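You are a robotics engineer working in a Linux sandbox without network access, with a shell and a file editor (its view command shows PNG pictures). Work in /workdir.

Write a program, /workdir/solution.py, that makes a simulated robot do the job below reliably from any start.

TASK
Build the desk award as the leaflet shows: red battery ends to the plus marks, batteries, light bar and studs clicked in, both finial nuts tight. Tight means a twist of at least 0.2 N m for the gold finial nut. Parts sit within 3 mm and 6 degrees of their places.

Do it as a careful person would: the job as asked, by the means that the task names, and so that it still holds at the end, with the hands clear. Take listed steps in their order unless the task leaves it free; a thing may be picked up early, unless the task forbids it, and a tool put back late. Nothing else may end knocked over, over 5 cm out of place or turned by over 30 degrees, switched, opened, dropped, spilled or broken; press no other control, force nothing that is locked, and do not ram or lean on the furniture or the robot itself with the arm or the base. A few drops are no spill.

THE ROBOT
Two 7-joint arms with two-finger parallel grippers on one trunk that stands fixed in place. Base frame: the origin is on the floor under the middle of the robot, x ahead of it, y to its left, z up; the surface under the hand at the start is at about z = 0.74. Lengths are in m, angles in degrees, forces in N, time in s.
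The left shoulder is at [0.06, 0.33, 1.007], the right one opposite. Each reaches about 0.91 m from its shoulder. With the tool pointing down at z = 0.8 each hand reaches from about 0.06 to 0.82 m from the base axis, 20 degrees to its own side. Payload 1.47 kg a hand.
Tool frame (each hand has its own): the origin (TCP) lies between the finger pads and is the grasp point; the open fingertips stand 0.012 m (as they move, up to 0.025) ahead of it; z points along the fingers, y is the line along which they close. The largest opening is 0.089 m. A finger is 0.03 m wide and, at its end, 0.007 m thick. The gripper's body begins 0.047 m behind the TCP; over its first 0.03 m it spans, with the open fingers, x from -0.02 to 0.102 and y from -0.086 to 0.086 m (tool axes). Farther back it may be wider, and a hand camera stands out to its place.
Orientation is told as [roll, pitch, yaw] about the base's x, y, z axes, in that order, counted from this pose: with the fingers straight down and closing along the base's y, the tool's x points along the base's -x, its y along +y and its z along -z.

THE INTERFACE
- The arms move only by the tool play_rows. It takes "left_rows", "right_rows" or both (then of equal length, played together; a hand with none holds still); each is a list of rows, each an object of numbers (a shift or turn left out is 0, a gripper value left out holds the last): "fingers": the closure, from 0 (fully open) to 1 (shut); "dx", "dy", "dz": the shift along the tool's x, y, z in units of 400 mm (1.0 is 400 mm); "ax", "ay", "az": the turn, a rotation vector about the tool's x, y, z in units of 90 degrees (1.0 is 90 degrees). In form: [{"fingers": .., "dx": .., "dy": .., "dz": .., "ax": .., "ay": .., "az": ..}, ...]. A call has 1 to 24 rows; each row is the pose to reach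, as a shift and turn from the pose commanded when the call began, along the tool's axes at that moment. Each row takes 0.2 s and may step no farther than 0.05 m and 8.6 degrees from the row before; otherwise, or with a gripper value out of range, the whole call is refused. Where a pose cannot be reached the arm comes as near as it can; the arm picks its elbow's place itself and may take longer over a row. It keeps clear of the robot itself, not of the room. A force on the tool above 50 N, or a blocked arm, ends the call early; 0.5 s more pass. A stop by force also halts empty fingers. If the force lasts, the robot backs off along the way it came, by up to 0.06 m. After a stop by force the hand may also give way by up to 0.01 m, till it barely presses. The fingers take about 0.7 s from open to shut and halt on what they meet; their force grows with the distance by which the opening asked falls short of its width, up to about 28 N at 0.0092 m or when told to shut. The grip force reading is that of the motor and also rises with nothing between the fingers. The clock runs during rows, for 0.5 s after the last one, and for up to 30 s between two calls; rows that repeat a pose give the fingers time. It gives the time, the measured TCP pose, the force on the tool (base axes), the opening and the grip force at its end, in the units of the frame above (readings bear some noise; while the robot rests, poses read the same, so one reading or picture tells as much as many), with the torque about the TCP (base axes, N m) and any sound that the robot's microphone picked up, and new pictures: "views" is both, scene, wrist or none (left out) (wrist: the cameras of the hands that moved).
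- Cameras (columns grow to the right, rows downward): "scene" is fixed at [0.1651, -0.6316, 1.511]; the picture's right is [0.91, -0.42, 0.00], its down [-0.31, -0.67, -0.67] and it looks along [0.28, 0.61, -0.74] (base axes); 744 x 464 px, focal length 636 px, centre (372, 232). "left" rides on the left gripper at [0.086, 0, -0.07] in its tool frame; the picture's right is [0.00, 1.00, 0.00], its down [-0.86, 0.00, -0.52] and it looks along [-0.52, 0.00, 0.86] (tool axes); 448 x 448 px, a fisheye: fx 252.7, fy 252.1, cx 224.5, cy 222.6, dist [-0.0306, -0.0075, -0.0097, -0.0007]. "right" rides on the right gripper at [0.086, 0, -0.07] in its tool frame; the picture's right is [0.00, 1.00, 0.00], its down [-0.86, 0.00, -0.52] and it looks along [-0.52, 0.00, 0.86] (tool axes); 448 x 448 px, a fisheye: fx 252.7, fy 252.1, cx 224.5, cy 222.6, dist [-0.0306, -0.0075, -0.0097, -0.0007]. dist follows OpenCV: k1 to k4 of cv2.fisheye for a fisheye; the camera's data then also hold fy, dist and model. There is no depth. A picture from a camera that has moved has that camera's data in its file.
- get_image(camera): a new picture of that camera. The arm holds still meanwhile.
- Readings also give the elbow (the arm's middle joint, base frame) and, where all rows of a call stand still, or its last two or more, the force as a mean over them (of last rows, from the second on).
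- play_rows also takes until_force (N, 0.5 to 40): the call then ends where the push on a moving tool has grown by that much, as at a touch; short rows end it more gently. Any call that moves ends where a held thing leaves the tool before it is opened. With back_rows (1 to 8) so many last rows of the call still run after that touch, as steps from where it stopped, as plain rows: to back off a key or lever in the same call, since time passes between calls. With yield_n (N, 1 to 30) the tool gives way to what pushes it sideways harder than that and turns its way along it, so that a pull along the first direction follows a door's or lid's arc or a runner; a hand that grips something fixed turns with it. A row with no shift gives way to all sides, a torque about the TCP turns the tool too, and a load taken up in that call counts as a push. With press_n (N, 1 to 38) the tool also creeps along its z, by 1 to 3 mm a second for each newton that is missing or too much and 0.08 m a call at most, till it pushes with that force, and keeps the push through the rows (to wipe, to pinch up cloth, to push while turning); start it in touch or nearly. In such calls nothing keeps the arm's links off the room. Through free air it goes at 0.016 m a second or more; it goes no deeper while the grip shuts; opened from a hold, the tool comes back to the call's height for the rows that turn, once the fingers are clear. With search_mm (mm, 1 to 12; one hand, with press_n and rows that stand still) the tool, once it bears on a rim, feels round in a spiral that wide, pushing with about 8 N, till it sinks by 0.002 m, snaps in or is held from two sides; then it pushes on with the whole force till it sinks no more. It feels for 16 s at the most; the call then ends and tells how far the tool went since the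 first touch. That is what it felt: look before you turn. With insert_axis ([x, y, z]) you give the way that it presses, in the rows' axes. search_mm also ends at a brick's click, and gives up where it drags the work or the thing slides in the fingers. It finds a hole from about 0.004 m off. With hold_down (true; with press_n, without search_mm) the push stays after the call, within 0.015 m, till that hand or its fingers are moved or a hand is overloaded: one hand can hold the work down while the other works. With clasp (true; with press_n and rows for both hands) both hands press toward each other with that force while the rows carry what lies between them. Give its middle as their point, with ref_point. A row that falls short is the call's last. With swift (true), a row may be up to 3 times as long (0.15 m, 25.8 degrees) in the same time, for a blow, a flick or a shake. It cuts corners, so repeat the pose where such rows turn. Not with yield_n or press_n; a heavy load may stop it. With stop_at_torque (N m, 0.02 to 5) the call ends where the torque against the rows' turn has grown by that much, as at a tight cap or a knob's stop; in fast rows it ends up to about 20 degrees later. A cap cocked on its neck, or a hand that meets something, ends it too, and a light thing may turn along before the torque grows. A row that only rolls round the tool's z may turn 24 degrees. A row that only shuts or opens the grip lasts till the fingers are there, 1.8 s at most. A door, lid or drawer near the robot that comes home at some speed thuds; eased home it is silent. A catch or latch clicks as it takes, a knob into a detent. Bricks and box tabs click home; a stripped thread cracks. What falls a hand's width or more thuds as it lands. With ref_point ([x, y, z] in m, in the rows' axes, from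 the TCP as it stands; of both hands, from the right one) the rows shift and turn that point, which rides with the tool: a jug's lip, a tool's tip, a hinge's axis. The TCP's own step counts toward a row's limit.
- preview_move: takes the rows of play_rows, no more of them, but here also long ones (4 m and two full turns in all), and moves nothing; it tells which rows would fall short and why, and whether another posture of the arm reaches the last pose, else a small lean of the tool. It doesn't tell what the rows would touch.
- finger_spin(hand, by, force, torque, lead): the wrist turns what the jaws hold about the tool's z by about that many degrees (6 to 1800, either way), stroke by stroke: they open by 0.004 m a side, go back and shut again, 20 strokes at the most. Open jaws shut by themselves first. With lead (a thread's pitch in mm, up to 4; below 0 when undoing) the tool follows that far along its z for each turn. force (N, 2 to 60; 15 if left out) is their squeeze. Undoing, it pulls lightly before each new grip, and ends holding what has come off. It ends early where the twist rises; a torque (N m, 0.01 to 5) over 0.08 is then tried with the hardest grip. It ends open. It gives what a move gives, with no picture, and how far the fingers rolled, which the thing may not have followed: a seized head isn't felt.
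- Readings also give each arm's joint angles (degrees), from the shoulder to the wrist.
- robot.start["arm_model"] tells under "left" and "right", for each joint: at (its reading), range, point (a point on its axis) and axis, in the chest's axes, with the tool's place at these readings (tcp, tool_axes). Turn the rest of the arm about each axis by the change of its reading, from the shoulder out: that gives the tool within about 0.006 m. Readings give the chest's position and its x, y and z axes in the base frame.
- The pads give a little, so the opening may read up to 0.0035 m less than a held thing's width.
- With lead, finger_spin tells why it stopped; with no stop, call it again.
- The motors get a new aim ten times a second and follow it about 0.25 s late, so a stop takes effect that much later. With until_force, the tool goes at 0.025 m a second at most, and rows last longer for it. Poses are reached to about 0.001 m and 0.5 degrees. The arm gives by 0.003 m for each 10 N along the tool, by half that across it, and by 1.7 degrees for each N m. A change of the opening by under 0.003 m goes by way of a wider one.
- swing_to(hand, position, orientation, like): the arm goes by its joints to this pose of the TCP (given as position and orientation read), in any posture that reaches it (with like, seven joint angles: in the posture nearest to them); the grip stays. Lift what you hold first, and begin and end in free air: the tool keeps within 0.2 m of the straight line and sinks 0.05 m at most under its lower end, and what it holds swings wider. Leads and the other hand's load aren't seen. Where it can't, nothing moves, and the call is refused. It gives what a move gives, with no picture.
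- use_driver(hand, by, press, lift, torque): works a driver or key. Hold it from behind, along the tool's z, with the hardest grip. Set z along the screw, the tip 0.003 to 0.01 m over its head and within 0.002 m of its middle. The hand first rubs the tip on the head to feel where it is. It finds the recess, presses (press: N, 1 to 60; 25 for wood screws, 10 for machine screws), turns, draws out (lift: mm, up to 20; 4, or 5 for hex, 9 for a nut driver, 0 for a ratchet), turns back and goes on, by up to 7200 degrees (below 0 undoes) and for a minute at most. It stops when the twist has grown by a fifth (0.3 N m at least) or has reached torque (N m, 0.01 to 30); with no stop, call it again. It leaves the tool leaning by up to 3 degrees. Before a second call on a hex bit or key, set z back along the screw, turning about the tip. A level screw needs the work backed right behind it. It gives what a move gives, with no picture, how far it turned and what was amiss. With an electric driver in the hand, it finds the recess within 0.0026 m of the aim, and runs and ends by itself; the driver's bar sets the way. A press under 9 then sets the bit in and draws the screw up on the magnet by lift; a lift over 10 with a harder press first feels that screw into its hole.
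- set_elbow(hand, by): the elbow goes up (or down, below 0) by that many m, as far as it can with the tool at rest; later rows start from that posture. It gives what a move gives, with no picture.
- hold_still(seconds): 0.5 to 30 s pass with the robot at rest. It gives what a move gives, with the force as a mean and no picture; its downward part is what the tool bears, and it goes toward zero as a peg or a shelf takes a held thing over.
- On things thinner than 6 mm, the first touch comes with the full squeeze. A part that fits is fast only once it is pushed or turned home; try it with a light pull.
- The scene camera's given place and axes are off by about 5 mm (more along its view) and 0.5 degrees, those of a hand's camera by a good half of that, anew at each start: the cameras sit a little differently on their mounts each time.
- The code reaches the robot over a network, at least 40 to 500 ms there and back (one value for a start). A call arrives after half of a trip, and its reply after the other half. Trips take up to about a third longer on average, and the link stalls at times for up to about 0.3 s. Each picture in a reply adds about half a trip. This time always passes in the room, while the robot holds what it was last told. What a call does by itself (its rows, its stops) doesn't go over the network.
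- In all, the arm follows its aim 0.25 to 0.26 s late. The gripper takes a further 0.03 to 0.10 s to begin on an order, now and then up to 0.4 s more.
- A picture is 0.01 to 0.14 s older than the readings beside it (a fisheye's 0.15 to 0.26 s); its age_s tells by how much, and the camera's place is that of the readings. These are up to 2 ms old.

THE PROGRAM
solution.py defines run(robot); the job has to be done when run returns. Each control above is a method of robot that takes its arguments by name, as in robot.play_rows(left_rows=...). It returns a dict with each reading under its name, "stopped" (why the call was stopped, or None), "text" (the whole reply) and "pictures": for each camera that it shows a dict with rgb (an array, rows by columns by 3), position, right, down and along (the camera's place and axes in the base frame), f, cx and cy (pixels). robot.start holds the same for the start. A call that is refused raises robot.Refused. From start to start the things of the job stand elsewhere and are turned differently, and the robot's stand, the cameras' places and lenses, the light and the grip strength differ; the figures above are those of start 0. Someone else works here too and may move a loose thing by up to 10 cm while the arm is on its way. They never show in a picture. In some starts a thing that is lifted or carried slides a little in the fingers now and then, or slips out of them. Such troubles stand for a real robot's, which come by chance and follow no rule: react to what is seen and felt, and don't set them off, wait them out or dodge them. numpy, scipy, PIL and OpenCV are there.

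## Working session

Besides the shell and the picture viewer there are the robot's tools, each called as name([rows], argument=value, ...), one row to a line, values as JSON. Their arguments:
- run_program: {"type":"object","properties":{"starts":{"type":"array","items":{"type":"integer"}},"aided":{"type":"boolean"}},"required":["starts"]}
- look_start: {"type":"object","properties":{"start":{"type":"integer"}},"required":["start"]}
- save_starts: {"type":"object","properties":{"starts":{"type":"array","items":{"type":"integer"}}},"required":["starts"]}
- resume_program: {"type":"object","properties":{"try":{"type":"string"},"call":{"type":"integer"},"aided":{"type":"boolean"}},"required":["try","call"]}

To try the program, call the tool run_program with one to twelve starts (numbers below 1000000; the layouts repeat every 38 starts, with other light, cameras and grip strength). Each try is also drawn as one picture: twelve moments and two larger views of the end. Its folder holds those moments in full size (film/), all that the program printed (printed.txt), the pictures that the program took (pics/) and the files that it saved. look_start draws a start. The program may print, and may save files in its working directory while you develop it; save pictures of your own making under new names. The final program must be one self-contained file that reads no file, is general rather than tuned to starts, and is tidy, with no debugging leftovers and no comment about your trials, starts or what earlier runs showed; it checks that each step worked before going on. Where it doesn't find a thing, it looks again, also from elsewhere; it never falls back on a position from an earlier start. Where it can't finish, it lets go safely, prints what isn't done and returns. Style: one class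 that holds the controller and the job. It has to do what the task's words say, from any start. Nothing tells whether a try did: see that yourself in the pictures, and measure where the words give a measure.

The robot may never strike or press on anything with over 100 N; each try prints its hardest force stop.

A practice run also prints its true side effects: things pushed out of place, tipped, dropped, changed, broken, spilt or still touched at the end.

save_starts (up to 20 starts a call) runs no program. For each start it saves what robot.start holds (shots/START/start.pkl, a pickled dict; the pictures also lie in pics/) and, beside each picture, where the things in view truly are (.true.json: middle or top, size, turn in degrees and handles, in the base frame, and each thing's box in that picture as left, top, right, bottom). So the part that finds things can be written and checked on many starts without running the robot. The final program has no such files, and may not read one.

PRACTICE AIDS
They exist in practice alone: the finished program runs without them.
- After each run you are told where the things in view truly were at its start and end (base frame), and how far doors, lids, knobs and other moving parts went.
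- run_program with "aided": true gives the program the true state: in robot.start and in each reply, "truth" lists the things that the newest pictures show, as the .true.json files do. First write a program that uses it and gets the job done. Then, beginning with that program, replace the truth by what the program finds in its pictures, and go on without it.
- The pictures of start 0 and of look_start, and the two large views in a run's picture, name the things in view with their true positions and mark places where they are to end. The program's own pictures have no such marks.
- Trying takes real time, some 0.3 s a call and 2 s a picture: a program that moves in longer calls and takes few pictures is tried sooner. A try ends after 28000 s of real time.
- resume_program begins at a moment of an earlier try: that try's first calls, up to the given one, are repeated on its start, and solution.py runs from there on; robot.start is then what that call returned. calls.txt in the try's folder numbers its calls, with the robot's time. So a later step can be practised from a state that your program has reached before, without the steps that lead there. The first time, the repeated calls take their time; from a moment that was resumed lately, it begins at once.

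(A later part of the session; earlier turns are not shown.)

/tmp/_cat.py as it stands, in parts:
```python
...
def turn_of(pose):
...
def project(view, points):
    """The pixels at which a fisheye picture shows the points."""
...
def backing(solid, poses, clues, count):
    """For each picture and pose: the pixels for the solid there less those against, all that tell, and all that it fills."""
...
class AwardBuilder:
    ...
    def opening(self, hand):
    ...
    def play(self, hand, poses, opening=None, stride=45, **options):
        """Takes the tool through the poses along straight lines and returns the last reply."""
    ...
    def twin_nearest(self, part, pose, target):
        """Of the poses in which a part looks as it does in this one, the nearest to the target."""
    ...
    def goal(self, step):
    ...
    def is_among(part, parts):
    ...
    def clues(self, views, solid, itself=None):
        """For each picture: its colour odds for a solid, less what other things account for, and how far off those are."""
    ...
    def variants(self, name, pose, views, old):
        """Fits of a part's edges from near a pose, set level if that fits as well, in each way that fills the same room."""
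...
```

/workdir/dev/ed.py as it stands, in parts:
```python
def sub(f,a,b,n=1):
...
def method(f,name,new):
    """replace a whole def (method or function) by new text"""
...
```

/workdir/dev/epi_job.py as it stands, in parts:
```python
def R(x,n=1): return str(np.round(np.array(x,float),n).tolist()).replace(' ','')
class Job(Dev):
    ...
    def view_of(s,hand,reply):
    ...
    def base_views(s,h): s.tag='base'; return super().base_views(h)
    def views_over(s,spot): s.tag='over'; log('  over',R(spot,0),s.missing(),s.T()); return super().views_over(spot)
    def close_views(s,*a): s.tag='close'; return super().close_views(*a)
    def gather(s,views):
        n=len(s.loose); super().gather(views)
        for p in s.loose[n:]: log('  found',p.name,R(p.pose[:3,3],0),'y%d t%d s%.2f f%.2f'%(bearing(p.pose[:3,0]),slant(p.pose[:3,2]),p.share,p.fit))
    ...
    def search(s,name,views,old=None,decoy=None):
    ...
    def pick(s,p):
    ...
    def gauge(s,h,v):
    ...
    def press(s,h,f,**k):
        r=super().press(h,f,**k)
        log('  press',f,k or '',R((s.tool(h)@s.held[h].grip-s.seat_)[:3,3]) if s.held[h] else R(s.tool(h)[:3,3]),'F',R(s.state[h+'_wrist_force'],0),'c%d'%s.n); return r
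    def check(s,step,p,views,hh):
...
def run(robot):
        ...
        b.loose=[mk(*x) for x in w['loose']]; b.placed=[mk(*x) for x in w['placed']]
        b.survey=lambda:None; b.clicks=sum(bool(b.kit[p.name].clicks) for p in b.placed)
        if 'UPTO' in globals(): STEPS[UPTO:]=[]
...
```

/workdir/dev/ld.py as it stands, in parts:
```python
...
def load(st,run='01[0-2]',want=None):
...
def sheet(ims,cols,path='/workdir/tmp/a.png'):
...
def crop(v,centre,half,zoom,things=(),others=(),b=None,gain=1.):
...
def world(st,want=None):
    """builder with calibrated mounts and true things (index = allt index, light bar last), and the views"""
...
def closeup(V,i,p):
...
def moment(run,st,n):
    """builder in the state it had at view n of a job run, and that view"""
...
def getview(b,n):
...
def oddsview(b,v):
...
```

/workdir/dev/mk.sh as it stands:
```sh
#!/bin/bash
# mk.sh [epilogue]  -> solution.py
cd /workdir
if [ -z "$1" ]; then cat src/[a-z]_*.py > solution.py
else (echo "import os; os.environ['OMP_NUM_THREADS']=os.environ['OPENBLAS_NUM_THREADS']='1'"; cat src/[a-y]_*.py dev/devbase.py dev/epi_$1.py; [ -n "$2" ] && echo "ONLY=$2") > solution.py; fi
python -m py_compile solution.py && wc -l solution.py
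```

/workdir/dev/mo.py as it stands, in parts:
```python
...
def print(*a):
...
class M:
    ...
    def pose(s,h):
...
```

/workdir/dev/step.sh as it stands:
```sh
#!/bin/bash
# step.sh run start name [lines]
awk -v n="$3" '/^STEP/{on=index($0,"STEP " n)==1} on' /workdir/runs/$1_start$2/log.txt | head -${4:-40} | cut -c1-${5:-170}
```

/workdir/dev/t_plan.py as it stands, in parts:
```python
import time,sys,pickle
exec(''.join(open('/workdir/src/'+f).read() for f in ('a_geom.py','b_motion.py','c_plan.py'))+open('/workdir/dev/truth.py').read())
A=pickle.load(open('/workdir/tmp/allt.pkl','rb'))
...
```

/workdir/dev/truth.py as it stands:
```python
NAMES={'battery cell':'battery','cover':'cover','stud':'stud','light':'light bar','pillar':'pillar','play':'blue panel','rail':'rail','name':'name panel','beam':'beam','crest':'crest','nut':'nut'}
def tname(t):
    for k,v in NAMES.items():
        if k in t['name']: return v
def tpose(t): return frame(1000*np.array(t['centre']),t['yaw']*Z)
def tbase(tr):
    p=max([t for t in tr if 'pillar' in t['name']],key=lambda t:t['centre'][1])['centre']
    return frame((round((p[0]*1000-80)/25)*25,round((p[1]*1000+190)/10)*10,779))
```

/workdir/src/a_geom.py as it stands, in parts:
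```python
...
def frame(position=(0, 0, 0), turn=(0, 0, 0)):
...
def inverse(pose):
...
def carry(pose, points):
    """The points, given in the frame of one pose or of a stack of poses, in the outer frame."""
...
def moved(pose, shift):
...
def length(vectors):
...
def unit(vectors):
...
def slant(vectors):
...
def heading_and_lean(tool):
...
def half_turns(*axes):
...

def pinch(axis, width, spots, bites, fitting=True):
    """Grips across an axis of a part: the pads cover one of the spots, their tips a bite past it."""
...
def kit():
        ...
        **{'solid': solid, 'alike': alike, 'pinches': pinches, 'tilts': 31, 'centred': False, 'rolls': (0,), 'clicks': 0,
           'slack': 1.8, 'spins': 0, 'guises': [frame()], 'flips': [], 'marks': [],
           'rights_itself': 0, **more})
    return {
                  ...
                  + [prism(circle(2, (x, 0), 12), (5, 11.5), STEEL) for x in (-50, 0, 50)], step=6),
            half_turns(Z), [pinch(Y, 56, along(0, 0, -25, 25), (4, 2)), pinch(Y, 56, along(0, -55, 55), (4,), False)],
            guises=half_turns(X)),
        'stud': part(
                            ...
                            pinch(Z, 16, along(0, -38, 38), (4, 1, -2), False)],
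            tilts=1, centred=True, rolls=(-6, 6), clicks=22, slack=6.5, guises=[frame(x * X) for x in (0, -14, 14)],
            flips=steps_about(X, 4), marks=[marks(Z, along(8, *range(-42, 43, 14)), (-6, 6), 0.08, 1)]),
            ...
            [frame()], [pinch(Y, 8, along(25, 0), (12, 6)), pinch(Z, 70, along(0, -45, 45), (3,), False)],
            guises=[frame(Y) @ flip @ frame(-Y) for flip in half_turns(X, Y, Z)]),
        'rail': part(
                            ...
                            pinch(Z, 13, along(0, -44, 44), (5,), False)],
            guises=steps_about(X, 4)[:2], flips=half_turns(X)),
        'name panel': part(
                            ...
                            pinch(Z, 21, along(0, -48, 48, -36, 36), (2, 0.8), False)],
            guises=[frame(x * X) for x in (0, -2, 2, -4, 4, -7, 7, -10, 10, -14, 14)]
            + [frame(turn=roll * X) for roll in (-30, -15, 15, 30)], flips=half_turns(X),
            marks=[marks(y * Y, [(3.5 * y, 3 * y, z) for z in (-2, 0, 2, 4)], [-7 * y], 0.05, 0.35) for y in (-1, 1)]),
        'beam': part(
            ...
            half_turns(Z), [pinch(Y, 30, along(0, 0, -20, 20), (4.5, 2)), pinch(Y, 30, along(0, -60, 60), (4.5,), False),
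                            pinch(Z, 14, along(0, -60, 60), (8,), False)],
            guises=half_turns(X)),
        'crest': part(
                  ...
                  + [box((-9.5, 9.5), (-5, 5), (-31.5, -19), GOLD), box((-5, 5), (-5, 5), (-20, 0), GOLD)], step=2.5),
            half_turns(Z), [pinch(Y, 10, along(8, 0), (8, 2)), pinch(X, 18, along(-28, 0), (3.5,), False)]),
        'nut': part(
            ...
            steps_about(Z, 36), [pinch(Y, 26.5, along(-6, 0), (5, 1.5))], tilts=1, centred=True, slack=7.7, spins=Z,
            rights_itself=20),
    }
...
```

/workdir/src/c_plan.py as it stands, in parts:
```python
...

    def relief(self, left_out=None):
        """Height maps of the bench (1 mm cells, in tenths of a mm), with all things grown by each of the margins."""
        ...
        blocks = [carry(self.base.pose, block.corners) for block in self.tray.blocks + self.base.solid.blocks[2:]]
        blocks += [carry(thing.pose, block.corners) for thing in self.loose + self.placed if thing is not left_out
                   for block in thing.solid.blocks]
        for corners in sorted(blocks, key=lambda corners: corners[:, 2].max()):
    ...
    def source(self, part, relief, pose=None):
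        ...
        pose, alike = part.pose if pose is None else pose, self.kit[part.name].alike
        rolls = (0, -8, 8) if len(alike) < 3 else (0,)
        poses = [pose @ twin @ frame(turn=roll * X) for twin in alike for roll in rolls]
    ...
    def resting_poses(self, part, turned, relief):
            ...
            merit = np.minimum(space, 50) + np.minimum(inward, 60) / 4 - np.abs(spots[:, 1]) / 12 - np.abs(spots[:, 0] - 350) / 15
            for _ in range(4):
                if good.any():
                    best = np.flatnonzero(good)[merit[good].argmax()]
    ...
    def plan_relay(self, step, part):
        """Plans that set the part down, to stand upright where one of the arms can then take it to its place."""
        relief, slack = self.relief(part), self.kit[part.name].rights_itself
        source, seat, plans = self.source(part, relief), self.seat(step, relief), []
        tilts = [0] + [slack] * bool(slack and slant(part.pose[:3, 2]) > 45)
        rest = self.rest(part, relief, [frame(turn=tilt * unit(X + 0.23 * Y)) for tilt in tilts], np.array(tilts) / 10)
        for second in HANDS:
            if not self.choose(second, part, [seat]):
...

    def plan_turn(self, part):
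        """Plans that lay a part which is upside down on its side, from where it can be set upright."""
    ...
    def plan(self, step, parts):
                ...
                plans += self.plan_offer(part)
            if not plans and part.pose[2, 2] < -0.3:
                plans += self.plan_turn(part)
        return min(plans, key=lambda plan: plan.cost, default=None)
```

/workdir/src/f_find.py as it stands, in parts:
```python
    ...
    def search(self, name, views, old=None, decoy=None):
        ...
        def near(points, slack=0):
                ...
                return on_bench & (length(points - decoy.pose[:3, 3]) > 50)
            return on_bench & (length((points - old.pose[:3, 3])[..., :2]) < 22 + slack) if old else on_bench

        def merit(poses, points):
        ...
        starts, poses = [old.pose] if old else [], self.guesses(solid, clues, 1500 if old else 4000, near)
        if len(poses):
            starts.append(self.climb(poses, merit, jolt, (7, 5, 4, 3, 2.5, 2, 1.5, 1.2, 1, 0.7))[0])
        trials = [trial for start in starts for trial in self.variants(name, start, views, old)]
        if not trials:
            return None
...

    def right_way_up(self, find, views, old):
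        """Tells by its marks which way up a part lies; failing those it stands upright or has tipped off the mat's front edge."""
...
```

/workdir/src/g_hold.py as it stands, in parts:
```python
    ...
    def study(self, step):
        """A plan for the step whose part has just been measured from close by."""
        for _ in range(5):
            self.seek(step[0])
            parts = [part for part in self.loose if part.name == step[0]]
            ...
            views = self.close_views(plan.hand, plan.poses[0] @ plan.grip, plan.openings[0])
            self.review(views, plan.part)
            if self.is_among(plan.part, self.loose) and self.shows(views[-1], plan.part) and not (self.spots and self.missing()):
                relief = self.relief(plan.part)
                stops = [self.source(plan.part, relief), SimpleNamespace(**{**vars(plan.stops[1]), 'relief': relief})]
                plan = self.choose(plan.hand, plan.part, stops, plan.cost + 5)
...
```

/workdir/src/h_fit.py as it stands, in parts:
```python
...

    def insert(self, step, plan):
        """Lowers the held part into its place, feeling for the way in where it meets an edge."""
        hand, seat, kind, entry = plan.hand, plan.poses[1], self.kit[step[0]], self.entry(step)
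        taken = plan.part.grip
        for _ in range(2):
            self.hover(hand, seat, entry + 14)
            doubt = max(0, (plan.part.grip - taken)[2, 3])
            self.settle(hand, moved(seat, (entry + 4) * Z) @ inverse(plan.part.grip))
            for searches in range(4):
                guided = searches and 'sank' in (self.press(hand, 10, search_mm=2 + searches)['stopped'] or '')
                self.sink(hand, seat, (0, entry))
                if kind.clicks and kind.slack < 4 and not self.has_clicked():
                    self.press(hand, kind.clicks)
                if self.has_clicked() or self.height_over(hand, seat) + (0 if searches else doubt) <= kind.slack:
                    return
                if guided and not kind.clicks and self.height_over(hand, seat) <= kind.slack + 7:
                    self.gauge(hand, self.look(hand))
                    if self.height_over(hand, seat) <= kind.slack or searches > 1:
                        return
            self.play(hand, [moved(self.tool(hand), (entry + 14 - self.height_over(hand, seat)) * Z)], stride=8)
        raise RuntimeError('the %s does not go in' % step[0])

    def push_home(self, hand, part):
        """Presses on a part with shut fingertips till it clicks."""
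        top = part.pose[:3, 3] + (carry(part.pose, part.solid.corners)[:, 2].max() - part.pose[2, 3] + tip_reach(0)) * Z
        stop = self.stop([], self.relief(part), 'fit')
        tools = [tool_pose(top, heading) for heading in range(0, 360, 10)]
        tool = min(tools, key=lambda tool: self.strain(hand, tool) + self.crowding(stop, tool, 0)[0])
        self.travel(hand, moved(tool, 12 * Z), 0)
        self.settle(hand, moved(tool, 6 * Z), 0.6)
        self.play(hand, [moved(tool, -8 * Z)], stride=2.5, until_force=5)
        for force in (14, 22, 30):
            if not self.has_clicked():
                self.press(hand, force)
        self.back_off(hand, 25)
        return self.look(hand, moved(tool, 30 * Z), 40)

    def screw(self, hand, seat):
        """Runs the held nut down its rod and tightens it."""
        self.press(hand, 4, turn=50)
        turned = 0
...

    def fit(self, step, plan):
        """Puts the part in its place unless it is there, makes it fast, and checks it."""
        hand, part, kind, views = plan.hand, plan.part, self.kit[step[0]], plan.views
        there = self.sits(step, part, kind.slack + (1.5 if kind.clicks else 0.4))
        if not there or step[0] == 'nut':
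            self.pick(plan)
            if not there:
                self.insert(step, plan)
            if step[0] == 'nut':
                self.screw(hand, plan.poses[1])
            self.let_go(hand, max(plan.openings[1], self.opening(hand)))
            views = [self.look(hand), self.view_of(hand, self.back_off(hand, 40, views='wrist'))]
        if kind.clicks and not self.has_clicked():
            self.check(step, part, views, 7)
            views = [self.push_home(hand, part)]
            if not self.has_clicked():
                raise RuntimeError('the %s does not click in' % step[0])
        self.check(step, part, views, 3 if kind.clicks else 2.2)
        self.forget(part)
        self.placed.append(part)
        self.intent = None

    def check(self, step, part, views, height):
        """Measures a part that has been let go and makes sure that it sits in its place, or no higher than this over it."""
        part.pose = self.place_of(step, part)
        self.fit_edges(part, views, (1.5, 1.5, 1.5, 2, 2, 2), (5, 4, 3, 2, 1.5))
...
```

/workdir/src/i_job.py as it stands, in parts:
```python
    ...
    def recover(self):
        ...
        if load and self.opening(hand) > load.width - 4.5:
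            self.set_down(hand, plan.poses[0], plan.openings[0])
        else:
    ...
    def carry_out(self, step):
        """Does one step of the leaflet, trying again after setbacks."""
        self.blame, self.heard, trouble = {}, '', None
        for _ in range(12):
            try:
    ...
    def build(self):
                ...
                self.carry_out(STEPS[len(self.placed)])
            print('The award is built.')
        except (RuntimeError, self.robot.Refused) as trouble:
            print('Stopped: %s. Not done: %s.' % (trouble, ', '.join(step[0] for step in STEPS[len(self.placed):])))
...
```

```bash
cd /workdir; cp -r src tmp/src_016; python - <<'E'
exec(open('/workdir/dev/ed.py').read())
# ---- kit
sub('a_geom.py',"""'guises': [frame()], 'flips': [], 'marks': [],
           'rights_itself': 0, **more})""","""'guises': [frame()], 'tumbles': [frame()], 'flips': [], 'marks': [],
           'rights_itself': 0, 'in_grooves': False, **more})""")
sub('a_geom.py',"""def pinch(axis""","""def shifts(*distances):
    return [frame(sign * distance * X) for distance in distances for sign in (-1, 1)]


def pinch(axis""")
sub('a_geom.py',"""pinch(Y, 56, along(0, -55, 55), (4,), False)],
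            guises=half_turns(X)),""","""pinch(Y, 56, along(0, -55, 55), (4,), False)],
            guises=half_turns(X) + shifts(3, 6, 10, 15)),""")
sub('a_geom.py',"guises=[frame(x * X) for x in (0, -14, 14)],","guises=[frame()] + shifts(14),")
sub('a_geom.py',"""            guises=[frame(Y) @ flip @ frame(-Y) for flip in half_turns(X, Y, Z)]),""","""            in_grooves=True, guises=[frame(Y) @ flip @ frame(-Y) for flip in half_turns(X, Y, Z)] + shifts(3, 6, 10)),""")
sub('a_geom.py',"""            guises=steps_about(X, 4)[:2], flips=half_turns(X)),""","""            in_grooves=True, guises=steps_about(X, 4)[:2] + shifts(3, 7, 11), flips=half_turns(X)),""")
sub('a_geom.py',"""            guises=[frame(x * X) for x in (0, -2, 2, -4, 4, -7, 7, -10, 10, -14, 14)]
            + [frame(turn=roll * X) for roll in (-30, -15, 15, 30)], flips=half_turns(X),
""","""            in_grooves=True, flips=half_turns(X),
            guises=[frame(turn=roll * X) for roll in (0, -30, -15, 15, 30)] + shifts(2, 4, 7, 10, 14),
""")
sub('a_geom.py',"""pinch(Z, 14, along(0, -60, 60), (8,), False)],
            guises=half_turns(X)),""","""pinch(Z, 14, along(0, -60, 60), (8,), False)],
            guises=half_turns(X) + shifts(3, 6, 10, 15)),""")
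sub('a_geom.py',"""[pinch(Y, 10, along(8, 0), (8, 2)), pinch(X, 18, along(-28, 0), (3.5,), False)]),""",
"""[pinch(Y, 10, along(8, 0), (8, 2)), pinch(Y, 10, along(11, -15, 15) + along(-24, 0), (6, 2), False),
                            pinch(X, 18, along(-28, 0), (3.5,), False), pinch(Z, 62, along(0, 0), (3.5,), False)]),""")
sub('a_geom.py',"""            rights_itself=20),""","""            rights_itself=30, tumbles=half_turns(X) + [frame(-2 * Z) @ turn @ frame(turn=tilt * X) @ frame(2 * Z)
                                                       for tilt in (50, 110) for turn in steps_about(Z, 6)]),""")
sub('f_find.py',"""            starts.append(self.climb(poses, merit, jolt, (7, 5, 4, 3, 2.5, 2, 1.5, 1.2, 1, 0.7))[0])
""","""            outline = self.climb(poses, merit, jolt, (7, 5, 4, 3, 2.5, 2, 1.5, 1.2, 1, 0.7))[0]
            starts += [outline @ tumble for tumble in self.kit[name].tumbles]
""")
# ---- planning
sub('c_plan.py',"def relief(self, left_out=None):","def relief(self, *left_out):")
sub('c_plan.py',"""if thing is not left_out
                   for block""","""if not self.is_among(thing, left_out)
                   for block""")
sub('c_plan.py',"rolls = (0, -8, 8) if","rolls = (0, -8, 8, -16, 16) if")
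sub('c_plan.py',"""        relief, slack = self.relief(part), self.kit[part.name].rights_itself
""","""        relief, kind = self.relief(part), self.kit[part.name]
""")
sub('c_plan.py',"""        tilts = [0] + [slack] * bool(slack and slant(part.pose[:3, 2]) > 45)
        rest = self.rest(part, relief, [frame(turn=tilt * unit(X + 0.23 * Y)) for tilt in tilts], np.array(tilts) / 10)
""","""        tilts = np.unique(np.array([0, 0.5, 1]) * kind.rights_itself * (slant(part.pose[:3, 2]) > 45))
        across = unit(sum(way.axis for way in kind.pinches))
        rest = self.rest(part, relief, [frame(turn=tilt * across) for tilt in tilts], tilts / 10)
""")
method('c_plan.py','plan_turn','''
    def plan_shift(self, part):
        """Plans that put a part down in the open, as near to upright as it can be turned and will then stay."""
        relief, turns, costs = self.relief(part), [frame()], [0]
        for turn in [frame(turn=90 * axis) for axis in (X, -X, Y, -Y, 2 * X)]:
            size = np.ptp(carry(turn, part.solid.corners), axis=0)
            if size[2] < 3.6 * size[:2].min():
                turns.append(turn)
                costs.append(6 - 12 * round(turn[2, 2]))
        rest = self.rest(part, relief, turns, costs)
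        return list(filter(None, [self.choose(hand, part, [self.source(part, relief), rest], 45) for hand in HANDS]))

    def plan_clearing(self, part):
        """Plans that move away a loose part which keeps the fingers from this one."""
        for other in sorted(self.loose, key=lambda other: length((other.pose - part.pose)[:3, 3]))[1:4]:
            source = self.source(part, self.relief(part, other))
            plans = any(self.choose(hand, part, [source]) for hand in HANDS) and self.plan_shift(other)
            if plans:
                return plans
        return []
''')
sub('c_plan.py',"""            if not plans and part.pose[2, 2] < -0.3:
                plans += self.plan_turn(part)
""","""            plans = plans or self.plan_shift(part) or self.plan_clearing(part)
""")
# ---- looking
method('d_look.py','close_views','''
    def side_view(self, hand, tool, opening):
        """A picture of what lies at a tool pose, from the side of the way in."""
        relief = self.relief()
        hover = self.raised(hand, tool @ frame(-45 * Z), relief, opening)
        level = frame(turn=heading_and_lean(tool)[0] * Z)
        asides = [self.raised(hand, moved(hover, carry(level, shift)), relief, opening)
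                  for shift in ((-50, 75, 15), (-50, -75, 15), (0, 85, 15), (0, -85, 15), (-70, 0, 10), (40, 50, 25), (40, -50, 25))]
        aside = min(enumerate(asides), key=lambda pair: pair[0] / 4 + pair[1][2, 3] / 30 + self.strain(hand, pair[1]))[1]
        return self.look(hand, aside, opening)

    def close_views(self, hand, tool, opening):
        """Two pictures of what lies at a tool pose: one from the side, one from just short of it."""
        hover = self.raised(hand, tool @ frame(-45 * Z), self.relief(), opening)
        return [self.side_view(hand, tool, opening), self.look(hand, hover, opening)]
''')
sub('d_look.py',"\n\n\n    def views_over","\n\n    def views_over")
# ---- holding
sub('g_hold.py',"for _ in range(5):\n            self.seek","for _ in range(4):\n            self.seek")
method('g_hold.py','sink','''
    def line_up(self, hand, pose, heights):
        """Brings the held part down over a pose in short steps, each of which makes up for the arm's last error."""
        for height in heights:
            if self.play(hand, [moved(pose, height * Z) @ inverse(self.held[hand].grip)], until_force=4)['stopped']:
                break

    def sink(self, hand, pose, edges=(0,), force=5):
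        """Lowers the held part till it touches or is past a pose, slowly near the heights where it may meet an edge."""
        here, poses = self.tool(hand), []
        start = height = self.height_over(hand, pose)
        while height > -4:
            height -= force / 2.5 if min(abs(height - 2 - edge) for edge in edges) < 5 else 5
            poses.append(moved(here, (height - start) * Z))
        if poses:
            self.play(hand, poses, until_force=force)
''')
method('g_hold.py','set_down','''
    def set_down(self, hand, pose, opening, height=25):
        self.hover(hand, pose, height)
        self.line_up(hand, pose, (12, 7))
        self.sink(hand, pose, force=3)
        part = self.let_go(hand, opening)
        if self.kit[part.name].rights_itself:
            part.pose = self.settled(part, part.pose)
        self.back_off(hand)
''')
# ---- fitting
method('h_fit.py','insert','''
    def insert(self, step, plan):
        """Lowers the held part into its place, and starts afresh from above if it does not find the way in."""
        hand, seat, kind, entry = plan.hand, plan.poses[1], self.kit[step[0]], self.entry(step)
        taken = plan.part.grip
        for _ in range(2):
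            self.hover(hand, seat, entry + 14)
            doubt = max(0, (plan.part.grip - taken)[2, 3])
            if (self.slide_in if kind.in_grooves else self.drop_in)(hand, seat, entry, doubt):
                return
            self.play(hand, [moved(self.tool(hand), (entry + 14 - self.height_over(hand, seat)) * Z)], stride=8)
        raise RuntimeError('the %s does not go in' % step[0])

    def drop_in(self, hand, seat, entry, doubt):
        """Lowers a part, feeling round where it meets an edge; it may be held higher than it seems by the doubt."""
        kind = self.kit[self.held[hand].name]
        self.line_up(hand, seat, entry + np.array([11, 8, 6, 4]))
        for searches in range(4):
            fast = kind.clicks and self.has_clicked()
            guided = searches and 'sank' in (self.press(hand, 10, search_mm=2 + searches)['stopped'] or '')
            self.sink(hand, seat, (0, entry))
            if kind.clicks and kind.slack < 4:
                self.press(hand, kind.clicks)
            if fast or self.height_over(hand, seat) + (0 if searches else doubt) <= kind.slack:
                return True
            if guided and not kind.clicks and self.height_over(hand, seat) <= kind.slack + 7:
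                self.gauge(hand, self.look(hand))
                if self.height_over(hand, seat) <= kind.slack or searches > 1:
                    return True
        return kind.clicks and self.has_clicked()

    def slide_in(self, hand, seat, entry, doubt):
        """Lowers a long part into both grooves, too lightly to turn it between the pads.

        An end that meets a pillar shows in the wrist's torque, and the next try is made further from that pillar.
        """
        mouth, offset = moved(seat, entry * Z), np.zeros(3)
        self.line_up(hand, mouth, (11, 8))
        for sidestep in (0, 0, 1.5, 0, 0, -3, 0, 0, 0):
            self.line_up(hand, mouth @ frame(offset), (6, 4.5, 3))
            self.sink(hand, seat, (0, entry), 2.5)
            if self.height_over(hand, mouth) + doubt > -5:
                self.press(hand, 3)
            if self.height_over(hand, mouth) + doubt < -5:
                self.sink(hand, seat, force=3.5)
                if self.height_over(hand, seat) + doubt > 1.8:
                    self.press(hand, 6)
                    self.sink(hand, seat, force=3.5)
                return self.height_over(hand, seat) < 8
            force, torque = (np.dot(self.state['%s_wrist_%s' % (hand, reading)], seat[:3, 1]) for reading in ('force', 'torque'))
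            offset = np.clip(offset + (1.4 * np.sign(torque), sidestep + force / 2, 0), -3, 3)
        return False
''')
method('h_fit.py','fit','''
    def fit(self, step, plan):
        """Puts the part in its place unless it is there, makes it fast, and checks it."""
        hand, part, kind, views = plan.hand, plan.part, self.kit[step[0]], plan.views
        there = self.sits(step, part, kind.slack + (1.5 if kind.clicks else 0.4))
        if not there or step[0] == 'nut':
            self.pick(plan)
            if not there:
                self.insert(step, plan)
            if step[0] == 'nut':
                self.screw(hand, plan.poses[1])
            self.let_go(hand, max(plan.openings[1], self.opening(hand)))
            tool = self.tool(hand)
            views = [self.look(hand), self.view_of(hand, self.back_off(hand, 40, views='wrist'))]
            views.insert(0, self.side_view(hand, tool, None))
        if (kind.clicks or kind.in_grooves) and not self.has_clicked():
            self.check(step, part, views, 7)
            views = self.push_home(hand, part)
            if kind.clicks and not self.has_clicked():
                raise RuntimeError('the %s does not click in' % step[0])
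        self.check(step, part, views, 3 if kind.clicks else 2.2)
        self.forget(part)
        self.placed.append(part)
        self.intent = None
''')
sub('h_fit.py','''Presses on a part with shut fingertips till it clicks."""''','''Presses on a part with shut fingertips till it, or the light bar under it, clicks; returns pictures of it."""''')
sub('h_fit.py',"        return self.look(hand, moved(tool, 30 * Z), 40)\n","        return self.close_views(hand, tool, 40)\n")
# ---- job
sub('i_job.py',"            self.set_down(hand, plan.poses[0], plan.openings[0])","            self.set_down(hand, plan.poses[0], plan.openings[0], 70)")
sub('i_job.py',"""        self.blame, self.heard, trouble = {}, '', None
""","""        self.blame, trouble = {}, None
        if self.kit[step[0]].clicks:
            self.heard = ''
""")
sub('i_job.py',"""            print('The award is built.')
""","""            print('The award is built.' if self.has_clicked() else 'Not done: a part has come unclicked under the others.')
""")
sub('dev/epi_job.py',"b.clicks=sum(bool(b.kit[p.name].clicks) for p in b.placed)","b.heard='snap'")
sub('dev/epi_job.py',"""R(s.state[h+'_wrist_force'],0),'c%d'%s.n); return r""","""R(s.state[h+'_wrist_force'],0),'M',R(s.state[h+'_wrist_torque'][:2],2),'c%d'%s.n); return r""")
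E
timeout 500 python dev/t_why.py "[(16,124,160,16),(16,126,110,12),(16,125,145,14),(16,136,45,2)]" | grep -v "^    "
```

```text
== 124 nut [-120.   13.  -16.] [304.  -7. 763.] up [ 0.5  -0.87  0.  ] x [ 0. -0. -1.]
124 left src [60, 75, 90, 105, 120, 135, 150] rest [0, 8, 15, 30, 45, 60] both 0 inf
124 right src [45, 60, 75, 90, 105, 120, 135] rest [0, 8, 15, 30, 45, 60] both 0 inf
plan ('right', 'rest', np.float64(11.1), array([292., -98., 768.]), array([ 0.43, -0.25,  0.87])) 0.6s
== 126 name panel [-231.  277.  -33.] [243. 357. 746.] up [-0.95  0.2  -0.25] x [0.2  0.98 0.04]
126 left src [90] rest [0, 8, 15, 30, 45, 60] both 0 inf
126 right src [] rest [0, 8, 15, 30, 45, 60] both 0 inf
plan ('left', 'offer', np.float64(16.5), array([ 420.,    0., 1000.]), array([ 0.  , -0.71,  0.71])) 0.3s
== 125 crest [116.  31.  -8.] [642. -38. 771.] up [0.09 0.95 0.31] x [ 0.14  0.29 -0.95]
125 left src [8, 15, 30, 45, 60, 75, 90] rest [0, 8, 15, 30, 45, 60] both 92 4.4
125 right src [45, 60, 75, 90] rest [0, 8, 15, 30, 45, 60] both 34 7.4
plan ('left', 'rest', np.float64(20.1), array([390., -98., 780.]), array([0., 0., 1.])) 1.7s
== 136 battery [  29. -249.  -23.] [ 554. -270.  756.] up [-0.  0.  1.] x [ 0.19 -0.98  0.  ]
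136 left src [0, 8, 15, 30, 45, 60, 75, 90, 105, 120, 135, 150, 165, 180] rest [0, 8, 15, 30, 45, 60] both 18 8.7
136 right src [0, 8, 15, 30, 45, 60, 75, 90, 105, 120, 135, 150, 165, 180] rest [0, 8, 15, 30, 45, 60] both 77 0.0
plan ('right', 'rest', np.float64(0.0), array([ 460., -308.,  809.]), array([0., 0., 1.])) 7.4s
```

```bash
cd /workdir; cat dev/t_refine.py dev/par.sh; cat > dev/t_re.py <<'E'
exec(open('/workdir/dev/ld.py').read())
# t_re.py "[(run,st,[views],name),..]": re-measure a part in the given views
for run,st,ns,name in eval(sys.argv[1]):
    b,v=moment(run,st,ns[0]); V=[getview(b,n) for n in ns]
    part=min([p for p in b.loose if p.name==name],key=lambda p:length(project(V[-1],p.pose[:3,3])-V[-1].centre))
    t=min([t for v in V for t in v.truth if tname(t)==name],key=lambda t:length(1000*np.array(t['centre'])-part.pose[:3,3]))
    for k in range(3):
        t0=time.time(); f=b.search(name,V,part)
        print(st,ns,name,'err',(f.pose[:3,3]-1000*np.array(t['centre'])).round(1),'tilt %d true %d fit %.2f'%(slant(f.pose[:3,2]),t['tilt'],f.fit),'%.1fs'%(time.time()-t0))
E
timeout 500 python dev/t_re.py "[(16,124,[124,125,126],'nut'),(16,124,[133,134],'nut'),(16,124,[149,150,151],'nut')]"; dev/step.sh 016 121 cover 8 120
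```

```text
exec(open('/workdir/dev/ld.py').read())
for st in eval(sys.argv[1]):
    b,V=world(st); T=b.loose; b.loose=[]
    U=[v for v in V if v.tag in('survey','base')]; b.gather(U); out=['%d'%st,str(b.missing())]
    for i,t in enumerate(T):
        U=closeup(V,i,t); c=[p for p in b.loose if p.name==t.name and length(p.pose[:3,3]-t.pose[:3,3])<30]
        if len(U)<2 or not c: continue
        old=min(c,key=lambda p:length(p.pose[:3,3]-t.pose[:3,3])); f=b.search(t.name,U,old); keep=old.pose; old.pose=f.pose
        if not(f.share>-.1 and f.fit>.3 and f.share+f.fit>.65) or not b.shows(U[-1],old): out.append('%s s%.2f f%.2f shows%d'%(t.name,f.share,f.fit,b.shows(U[-1],old))); old.pose=keep
        if t.name in('rail','name panel') and f.pose[2,2]<.9: out.append('%s up%s true tilt %d'%(t.name,f.pose[:3,2].round(2),t.t['tilt']))
    print(' | '.join(out),flush=True)
    pickle.dump([(p.name,p.pose) for p in b.loose],open('/workdir/tmp/fine%d.pkl'%st,'wb'))
#!/bin/bash
# par.sh script a b : runs starts a..b-1 on two processes
timeout 560 python $1 "range($2,$3,2)" $4 > /workdir/tmp/o1.txt 2>&1 &
timeout 560 python $1 "range($2+1,$3,2)" $4 > /workdir/tmp/o2.txt 2>&1; wait
cat /workdir/tmp/o1.txt /workdir/tmp/o2.txt | cut -c1-420
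124 [124, 125, 126] nut err [ 4.8  1.  -6.5] tilt 77 true 22 fit 0.58 1.7s
124 [124, 125, 126] nut err [ 4.8  1.  -6.5] tilt 77 true 22 fit 0.58 1.2s
124 [124, 125, 126] nut err [ 4.8  1.  -6.5] tilt 77 true 22 fit 0.58 1.2s
124 [133, 134] nut err [ 5.6  0.2 -6.4] tilt 70 true 22 fit 0.57 1.0s
124 [133, 134] nut err [ 5.6  0.2 -6.4] tilt 70 true 22 fit 0.57 1.0s
124 [133, 134] nut err [ 5.6  0.2 -6.4] tilt 70 true 22 fit 0.57 1.1s
124 [149, 150, 151] nut err [-0.3  1.1 -0.5] tilt 89 true 85 fit 0.59 1.5s
124 [149, 150, 151] nut err [-0.3  1.2 -0.5] tilt 89 true 85 fit 0.60 1.4s
124 [149, 150, 151] nut err [-0.4  1.2 -0.5] tilt 89 true 85 fit 0.60 1.8s
STEP cover 0 t298 c110 v38 cpu35
  re cover d[0.3,-0.5,0.0] y-90 t0 s0.48 f0.37 err[17.3,-23.9,0.5] ty-91,0 v40
  re cover d[-16.5,18.2,-0.0] y89 t0 s0.79 f0.45 err[0.8,-5.7,0.5] ty-91,0 v42
  plan left fit 2.0 [354.0,248.0,760.0] > [499.0,-20.0,785.0] lean [0.0,0.0] head [-91.0,-90.0] grip [0.0,0.0,20.0] [74,
  held w56.1 [0.1,0.0,-0.1] t329 c122 v43
  gauge [0.0,0.1,-0.1] err[5.3,-0.4,0.3] ty-90,0 v43
  sink [0.1,-0.3,3.2] F [1.0,-0.0,0.0] c128
   >> 129  row 7 (left hand): it sank and bears again, or is held from two sides
```

```bash
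cd /workdir; cat > dev/t_nut.py <<'E'
exec(open('/workdir/dev/ld.py').read())
b,v=moment(16,124,124); V=[getview(b,n) for n in (124,125,126)]
part=min([p for p in b.loose if p.name=='nut'],key=lambda p:p.pose[0,3]); t=min([t for t in V[-1].truth if tname(t)=='nut'],key=lambda t:t['centre'][0]); print(t)
solid=part.solid; clues=b.clues(V,solid,part)
true=frame(1000*np.array(t['centre']),-22*Y); ims=[]
cands=[true]+[part.pose@x for x in b.kit['nut'].tumbles]
T=[b.variants('nut',c,V,part)[0] for c in cands]
poses=np.array([x.pose for x in T]); backed,_,filled=backing(solid,poses,clues,600)
sc=200*backed.sum(0)/np.sqrt((filled.sum(0)+10)*(filled.sum(0).max()+10))
for x,s,c in zip(T,sc,cands): print('start up',c[:3,2].round(1),'->',x.pose[:3,2].round(2),(x.pose[:3,3]-true[:3,3]).round(1),'col %.0f sup %.0f fit %.2f'%(s,x.support,x.fit))
sheet([crop(v,true[:3,3],35,4,[T[0]]) for v in V]+[crop(oddsview(b,v),true[:3,3],35,4) for v in V],6)
E
timeout 300 python dev/t_nut.py; timeout 500 python dev/t_re.py "[(16,121,[41,42],'cover')]"
```

```text
{'name': 'gold finial nut', 'centre': [0.2, -0.186, 0.758], 'size': [0.027, 0.027, 0.028], 'yaw': 131.0, 'tilt': 22, 'foot_top_z': [0.738, 0.778]}
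start up [-0.4  0.   0.9] -> [-0.36 -0.01  0.93] [-1.5  0.6 -0.7] col 186 sup 127 fit 0.89
start up [1.  0.2 0. ] -> [0.97 0.14 0.22] [ 4.8  1.  -6.5] col 176 sup 35 fit 0.58
start up [-1.  -0.2 -0. ] -> [-0.99 -0.1   0.07] [ 2.3  0.4 -5.2] col 127 sup -23 fit 0.38
start up [ 0.7 -0.4  0.6] -> [ 0.82 -0.32  0.48] [ 4.7 -0.1 -6.2] col 179 sup 51 fit 0.64
start up [ 0.8 -0.6 -0.2] -> [ 0.66 -0.75  0.  ] [ 5.5 -2.7 -3.4] col 166 sup 12 fit 0.50
start up [ 0.7 -0.1 -0.7] -> [ 0.61 -0.01 -0.79] [ 3.7  0.6 -9.1] col 174 sup 46 fit 0.59
start up [ 0.6  0.7 -0.5] -> [ 0.48  0.61 -0.63] [ 4.   2.1 -7.8] col 168 sup 19 fit 0.51
start up [0.5 0.8 0.2] -> [0.57 0.79 0.23] [ 4.4  4.3 -4.2] col 172 sup 6 fit 0.47
start up [0.6 0.3 0.8] -> [0.65 0.33 0.69] [ 4.4  2.6 -2.1] col 179 sup 13 fit 0.50
start up [-0.2 -0.7  0.6] -> [-0.24 -0.74  0.63] [ 1.4 -1.7 -5.7] col 153 sup -11 fit 0.41
start up [-0.2 -0.9 -0.3] -> [-0.19 -0.98  0.  ] [ 3.   0.3 -2.2] col 153 sup -17 fit 0.39
start up [-0.3 -0.3 -0.9] -> [-0.29 -0.33 -0.9 ] [ 2.1 -0.1 -8. ] col 158 sup 13 fit 0.50
start up [-0.4  0.6 -0.7] -> [-0.32  0.61 -0.72] [ 2.   4.4 -6.7] col 158 sup -7 fit 0.42
start up [-0.5  0.8  0.2] -> [-0.51  0.82  0.25] [ 2.7  2.2 -5.1] col 145 sup -18 fit 0.38
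start up [-0.4  0.2  0.9] -> [-0.43  0.07  0.9 ] [ 1.7  0.4 -4.8] col 134 sup -2 fit 0.44
121 [41, 42] cover err [ 1.1 -9.2  0.4] tilt 0 true 0 fit 0.36 0.7s
121 [41, 42] cover err [ 7.4 -2.4 17.7] tilt 48 true 0 fit 0.17 0.6s
121 [41, 42] cover err [1.2 1.5 0.4] tilt 0 true 0 fit 0.59 0.6s
```

View /workdir/tmp/a.png

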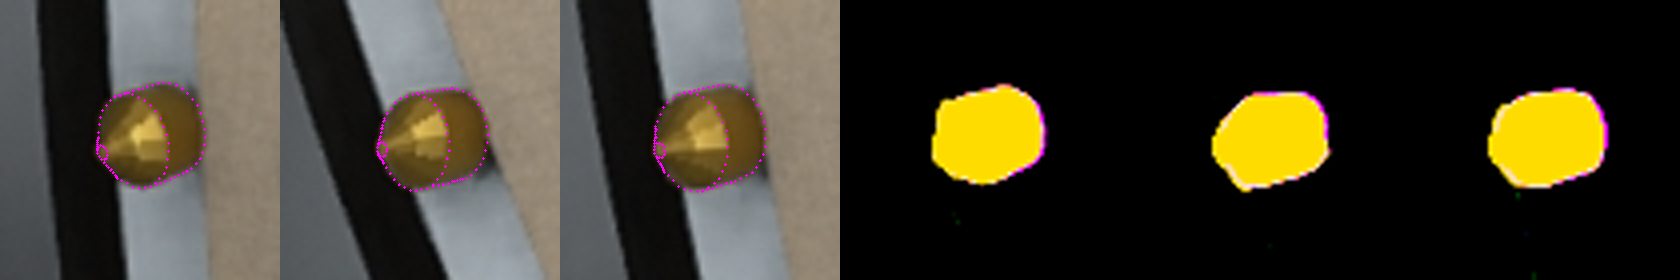

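```bash
cd /workdir; python - <<'E'
exec(open('/workdir/dev/ed.py').read())
sub('a_geom.py',"""            rights_itself=30, tumbles=half_turns(X) + [frame(-2 * Z) @ turn @ frame(turn=tilt * X) @ frame(2 * Z)
                                                       for tilt in (50, 110) for turn in steps_about(Z, 6)]),""","""            rights_itself=30),""")
sub('a_geom.py',"'tumbles': [frame()], ","")
sub('f_find.py',"""        if len(poses):
            outline = self.climb(poses, merit, jolt, (7, 5, 4, 3, 2.5, 2, 1.5, 1.2, 1, 0.7))[0]
            starts += [outline @ tumble for tumble in self.kit[name].tumbles]
""","""        upright = poses[poses[:, 2, 2] > 0.9]
        for seeds in (poses, self.jolted(upright, solid, 3, (0, 0, 0, 1, 1, 0))):
            if len(seeds):
                starts.append(self.climb(seeds, merit, jolt, (7, 5, 4, 3, 2.5, 2, 1.5, 1.2, 1, 0.7))[0])
                if starts[-1][2, 2] > 0.8:
                    break
""")
sub('f_find.py',"""            return on_bench & (length((points - old.pose[:3, 3])[..., :2]) < 22 + slack) if old else on_bench
""","""            if old:
                return on_bench & (length((points - old.pose[:3, 3])[..., :2]) < 12 + solid.bounds[1, 0] + slack)
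            return on_bench
""")
sub('g_hold.py',"""            self.review(views, plan.part)
            if self.is_among(plan.part, self.loose) and self.shows(views[-1], plan.part) and not (self.spots and self.missing()):
""","""            self.review(views, plan.part)
            unmoved = self.is_among(plan.part, self.loose) and length((plan.part.pose - plan.poses[0])[:3, 3]) < 10
            if unmoved and self.shows(views[-1], plan.part) and not (self.spots and self.missing()):
""")
E
timeout 500 python dev/t_re.py "[(16,124,[124,125,126],'nut'),(16,124,[133,134],'nut'),(16,124,[149,150,151],'nut'),(16,121,[41,42],'cover'),(16,121,[39,40],'cover')]"
```

```text
124 [124, 125, 126] nut err [ 4.8  1.  -6.5] tilt 77 true 22 fit 0.58 0.4s
124 [124, 125, 126] nut err [ 4.8  1.  -6.5] tilt 77 true 22 fit 0.58 0.3s
124 [124, 125, 126] nut err [ 4.8  1.  -6.5] tilt 77 true 22 fit 0.58 0.3s
124 [133, 134] nut err [ 5.6  0.2 -6.4] tilt 70 true 22 fit 0.57 0.3s
124 [133, 134] nut err [ 5.6  0.2 -6.4] tilt 70 true 22 fit 0.57 0.2s
124 [133, 134] nut err [ 5.6  0.2 -6.4] tilt 70 true 22 fit 0.57 0.2s
124 [149, 150, 151] nut err [-0.3  1.1 -0.5] tilt 89 true 85 fit 0.60 0.6s
124 [149, 150, 151] nut err [-0.3  1.4 -0. ] tilt 0 true 85 fit 0.42 0.3s
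124 [149, 150, 151] nut err [-0.5  1.8 -0. ] tilt 0 true 85 fit 0.38 0.3s
121 [41, 42] cover err [1.2 1.6 0.3] tilt 0 true 0 fit 0.61 0.8s
121 [41, 42] cover err [1.2 1.6 0.3] tilt 0 true 0 fit 0.61 0.5s
121 [41, 42] cover err [1.2 1.6 0.3] tilt 0 true 0 fit 0.60 0.5s
121 [39, 40] cover err [0.8 1.6 0.4] tilt 0 true 0 fit 0.73 0.5s
121 [39, 40] cover err [0.8 1.6 0.4] tilt 0 true 0 fit 0.73 0.5s
121 [39, 40] cover err [0.8 1.6 0.4] tilt 0 true 0 fit 0.73 0.5s
```

```bash
cd /workdir; python - <<'E'
exec(open('/workdir/dev/ed.py').read())
sub('a_geom.py',"""            rights_itself=30),""","""            rights_itself=30, tumbles=half_turns(X) + [turn @ frame(turn=tilt * X) for tilt in (22, 90) for turn in steps_about(Z, 12)]),""")
sub('a_geom.py',"'flips': [], 'marks': [],","'tumbles': [], 'flips': [], 'marks': [],")
sub('f_find.py',"""        upright = poses[poses[:, 2, 2] > 0.9]
        for seeds in (poses, self.jolted(upright, solid, 3, (0, 0, 0, 1, 1, 0))):
            if len(seeds):
                starts.append(self.climb(seeds, merit, jolt, (7, 5, 4, 3, 2.5, 2, 1.5, 1.2, 1, 0.7))[0])
                if starts[-1][2, 2] > 0.8:
                    break
""","""        if len(poses):
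            starts.append(self.climb(poses, merit, jolt, (7, 5, 4, 3, 2.5, 2, 1.5, 1.2, 1, 0.7))[0])
            starts += self.tumbled(name, starts[-1], merit)
""")
sub('f_find.py',"""    def right_way_up(""","""    def tumbled(self, name, pose, merit):
        \"\"\"The likeliest other ways in which a part that looks much the same from all sides may lie at this spot.\"\"\"
        kind, poses = self.kit[name], []
        for tumble in kind.tumbles:
            trials = moved(np.tile(tumble, (40, 1, 1)), carry(pose, kind.solid.skin).mean(0) - carry(tumble, kind.solid.skin).mean(0))
            trials[:, :2, 3] += self.random.normal(0, 1.5, (40, 2))
            trials[:, 2, 3] = self.resting_height(kind.solid, trials)
            merits = merit(trials, 200)
            poses.append((merits.max(), trials[merits.argmax()]))
        return [pose for _, pose in sorted(poses, key=lambda pair: -pair[0])[:5]]

    def right_way_up(""")
E
timeout 500 python dev/t_re.py "[(16,124,[124,125,126],'nut'),(16,124,[133,134],'nut'),(16,124,[149,150,151],'nut')]"
```

```text
124 [124, 125, 126] nut err [-1.4  0.7 -0.5] tilt 21 true 22 fit 0.90 0.9s
124 [124, 125, 126] nut err [-1.4  0.7 -0.5] tilt 21 true 22 fit 0.90 0.8s
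124 [124, 125, 126] nut err [-1.4  0.7 -0.5] tilt 21 true 22 fit 0.90 0.7s
124 [133, 134] nut err [-0.3 -0.1  1.3] tilt 22 true 22 fit 0.71 0.6s
124 [133, 134] nut err [-0.2 -0.   1.1] tilt 22 true 22 fit 0.72 0.5s
124 [133, 134] nut err [-0.3 -0.1  1.3] tilt 22 true 22 fit 0.71 0.5s
124 [149, 150, 151] nut err [-0.3  1.1 -0.5] tilt 89 true 85 fit 0.60 0.9s
124 [149, 150, 151] nut err [-0.3  1.1 -0.5] tilt 89 true 85 fit 0.60 0.8s
124 [149, 150, 151] nut err [-0.3  1.1 -0.5] tilt 89 true 85 fit 0.60 0.8s
```

```bash
cd /workdir; dev/par.sh dev/t_refine.py 38 76 | grep -v "| \[\]$"
```

```text
50 | [] | name panel up[-0.95  0.2  -0.22] true tilt 106
54 | [] | stud s0.30 f0.22 shows0
55 | [] | stud s0.07 f0.52 shows0
59 | [] | rail s0.34 f0.27 shows1
61 | [] | rail up[-0.99 -0.11 -0.  ] true tilt 90
```

```bash
cd /workdir; dev/par.sh dev/t_plan2.py 38 76 | grep "|" | sed 's/rest //g; s/name panel/name/g' | cut -c1-200
```

```text
38 L0 | battery l 7[0,0] | battery r 7[3,14] 8s
44 L6 | battery l 14[32,14] 7s
46 L8 | nut r 7[14,14] 4s
48 L10 | battery r 10[30,14] | offer light bar r 6[0,45] | take 3[45,0] | nut r 7[19,14] 5s
50 L12 | battery r 8[0,0] | battery r 6[15,14] | offer name l 17[6,45] | take 3[45,0] 6s
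54 L16 | battery r 6[0,0] | nut r 9[14,14] 5s
56 L18 | offer beam r 14[17,45] | take 3[45,0] | offer beam r 7[0,45] | take 3[45,0] 4s
58 L20 | battery r 7[17,0] 4s
60 L22 | battery r 6[0,0] | battery r 13[10,7] 6s
62 L24 | name l 15[45,45] 3s
66 L28 | stud r 12[9,40] | offer light bar l 6[0,45] | take 3[45,0] 4s
68 L30 | stud r 14[13,41] | nut r 7[15,14] 4s
70 L32 | battery r 5[7,7] | battery r 10[7,7] | nut r 4[0,0] 6s
39 L1 | battery r 12[12,0] 6s
41 L3 | battery r 7[12,0] 5s
43 L5 | offer light bar l 6[0,45] | take 3[45,0] | nut r 5[0,0] 4s
45 L7 | battery r 8[0,0] | offer light bar r 6[0,45] | take 3[45,0] 5s
49 L11 | battery r 11[26,14] | light bar r 14[11,7] 5s
51 L13 | stud r 11[15,14] 4s
53 L15 | battery r 13[15,14] 6s
55 L17 | battery r 5[6,0] | rail l 5[0,0] 5s
57 L19 | battery r 7[7,7] | stud r 15[41,13] | nut r 4[0,0] 5s
61 L23 | offer rail l 6[0,45] | take 3[45,0] 3s
63 L25 | nut r 8[15,14] 4s
71 L33 | battery r 8[27,14] 6s
75 L37 | battery r 6[0,0] | stud r 14[11,45] | nut l 6[14,14] | nut r 8[13,29] 6s
```

```bash
cd /workdir; cat > dev/t_x.py <<'E'
exec(open('/workdir/dev/ld.py').read())
for st,name in eval(sys.argv[1]):
    b,V=world(st); T=b.loose
    F=[SimpleNamespace(name=n,solid=b.kit[n].solid,pose=p) for n,p in pickle.load(open('/workdir/tmp/fine%d.pkl'%st,'rb'))]
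    ims=[]
    for i,t in enumerate(T):
        if t.name!=name: continue
        f=min([p for p in F if p.name==name],key=lambda p:length((p.pose-t.pose)[:3,3]))
        print(st,name,t.t['centre'],t.t['tilt'],'est',(f.pose-t.pose)[:3,3].round(1),f.pose[:3,2].round(2))
        ims+=[crop(v,f.pose[:3,3],150 if name in('beam','rail') else 50,1.2 if name in('beam','rail') else 3.6,[f]) for v in closeup(V,i,t)]
    sheet(ims,3,'/workdir/tmp/x%d.png'%st)
E
timeout 200 python dev/t_x.py "[(56,'beam'),(54,'stud'),(55,'stud')]"
```

```text
56 beam [0.318, -0.018, 0.756] 0 est [-55.8  16.8   5.5] [-0.3   0.08 -0.95]
54 stud [0.378, -0.21, 0.754] 0 est [ 0.4 -0.5  0.6] [0. 0. 1.]
54 stud [0.35, -0.419, 0.754] 0 est [ 0.3 -0.4  0.5] [-0. -0.  1.]
54 stud [0.45, -0.331, 0.754] 0 est [ 0.2 -0.6  0.5] [-0. -0.  1.]
55 stud [0.429, -0.381, 0.754] 0 est [0.2 0.9 0.5] [-0. -0.  1.]
55 stud [0.376, -0.369, 0.754] 0 est [-0.1  0.7  0.5] [-0. -0.  1.]
55 stud [0.502, -0.26, 0.754] 0 est [0.  1.2 0.5] [-0.  0.  1.]
```

View /workdir/tmp/x56.png

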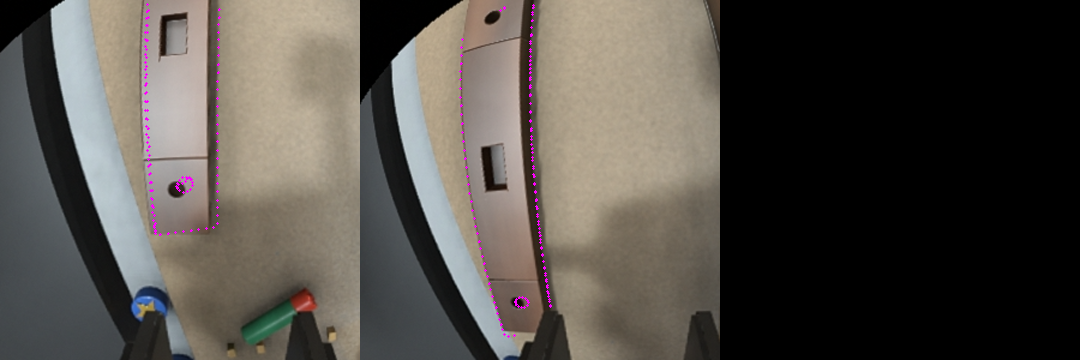

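```bash
cd /workdir; python - <<'E'
exec(open('/workdir/dev/ed.py').read())
method('h_fit.py','sits','''
    def misfit(self, part, pose):
        """How far a part is shifted and turned from a pose, leaving aside turns that make no difference."""
        turn = turn_of(inverse(self.twin_nearest(part, pose, part.pose)) @ part.pose) * (1 - self.kit[part.name].spins)
        return (part.pose - pose)[:3, 3], np.abs(turn).max()

    def sits(self, step, part, height, aside=4.5):
        """Whether a part is in its place, or straight over it by no more than this height."""
        shift, turn = self.misfit(part, self.goal(step))
        return length(shift[:2]) < aside and shift[2] < height and turn < 10
''')
sub('g_hold.py',"""            unmoved = self.is_among(plan.part, self.loose) and length((plan.part.pose - plan.poses[0])[:3, 3]) < 10
            if unmoved and""","""            shift, turn = self.misfit(plan.part, plan.poses[0])
            as_thought = self.is_among(plan.part, self.loose) and length(shift) < 10 and turn < 25
            if as_thought and""")
E
dev/mk.sh job; python -c "
print([(s,s%38) for s in (162,164,170,159,163,174,175,171,155,182,189,158)])"
```

```text
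1844 solution.py
[(162, 10), (164, 12), (170, 18), (159, 7), (163, 11), (174, 22), (175, 23), (171, 19), (155, 3), (182, 30), (189, 37), (158, 6)]
```

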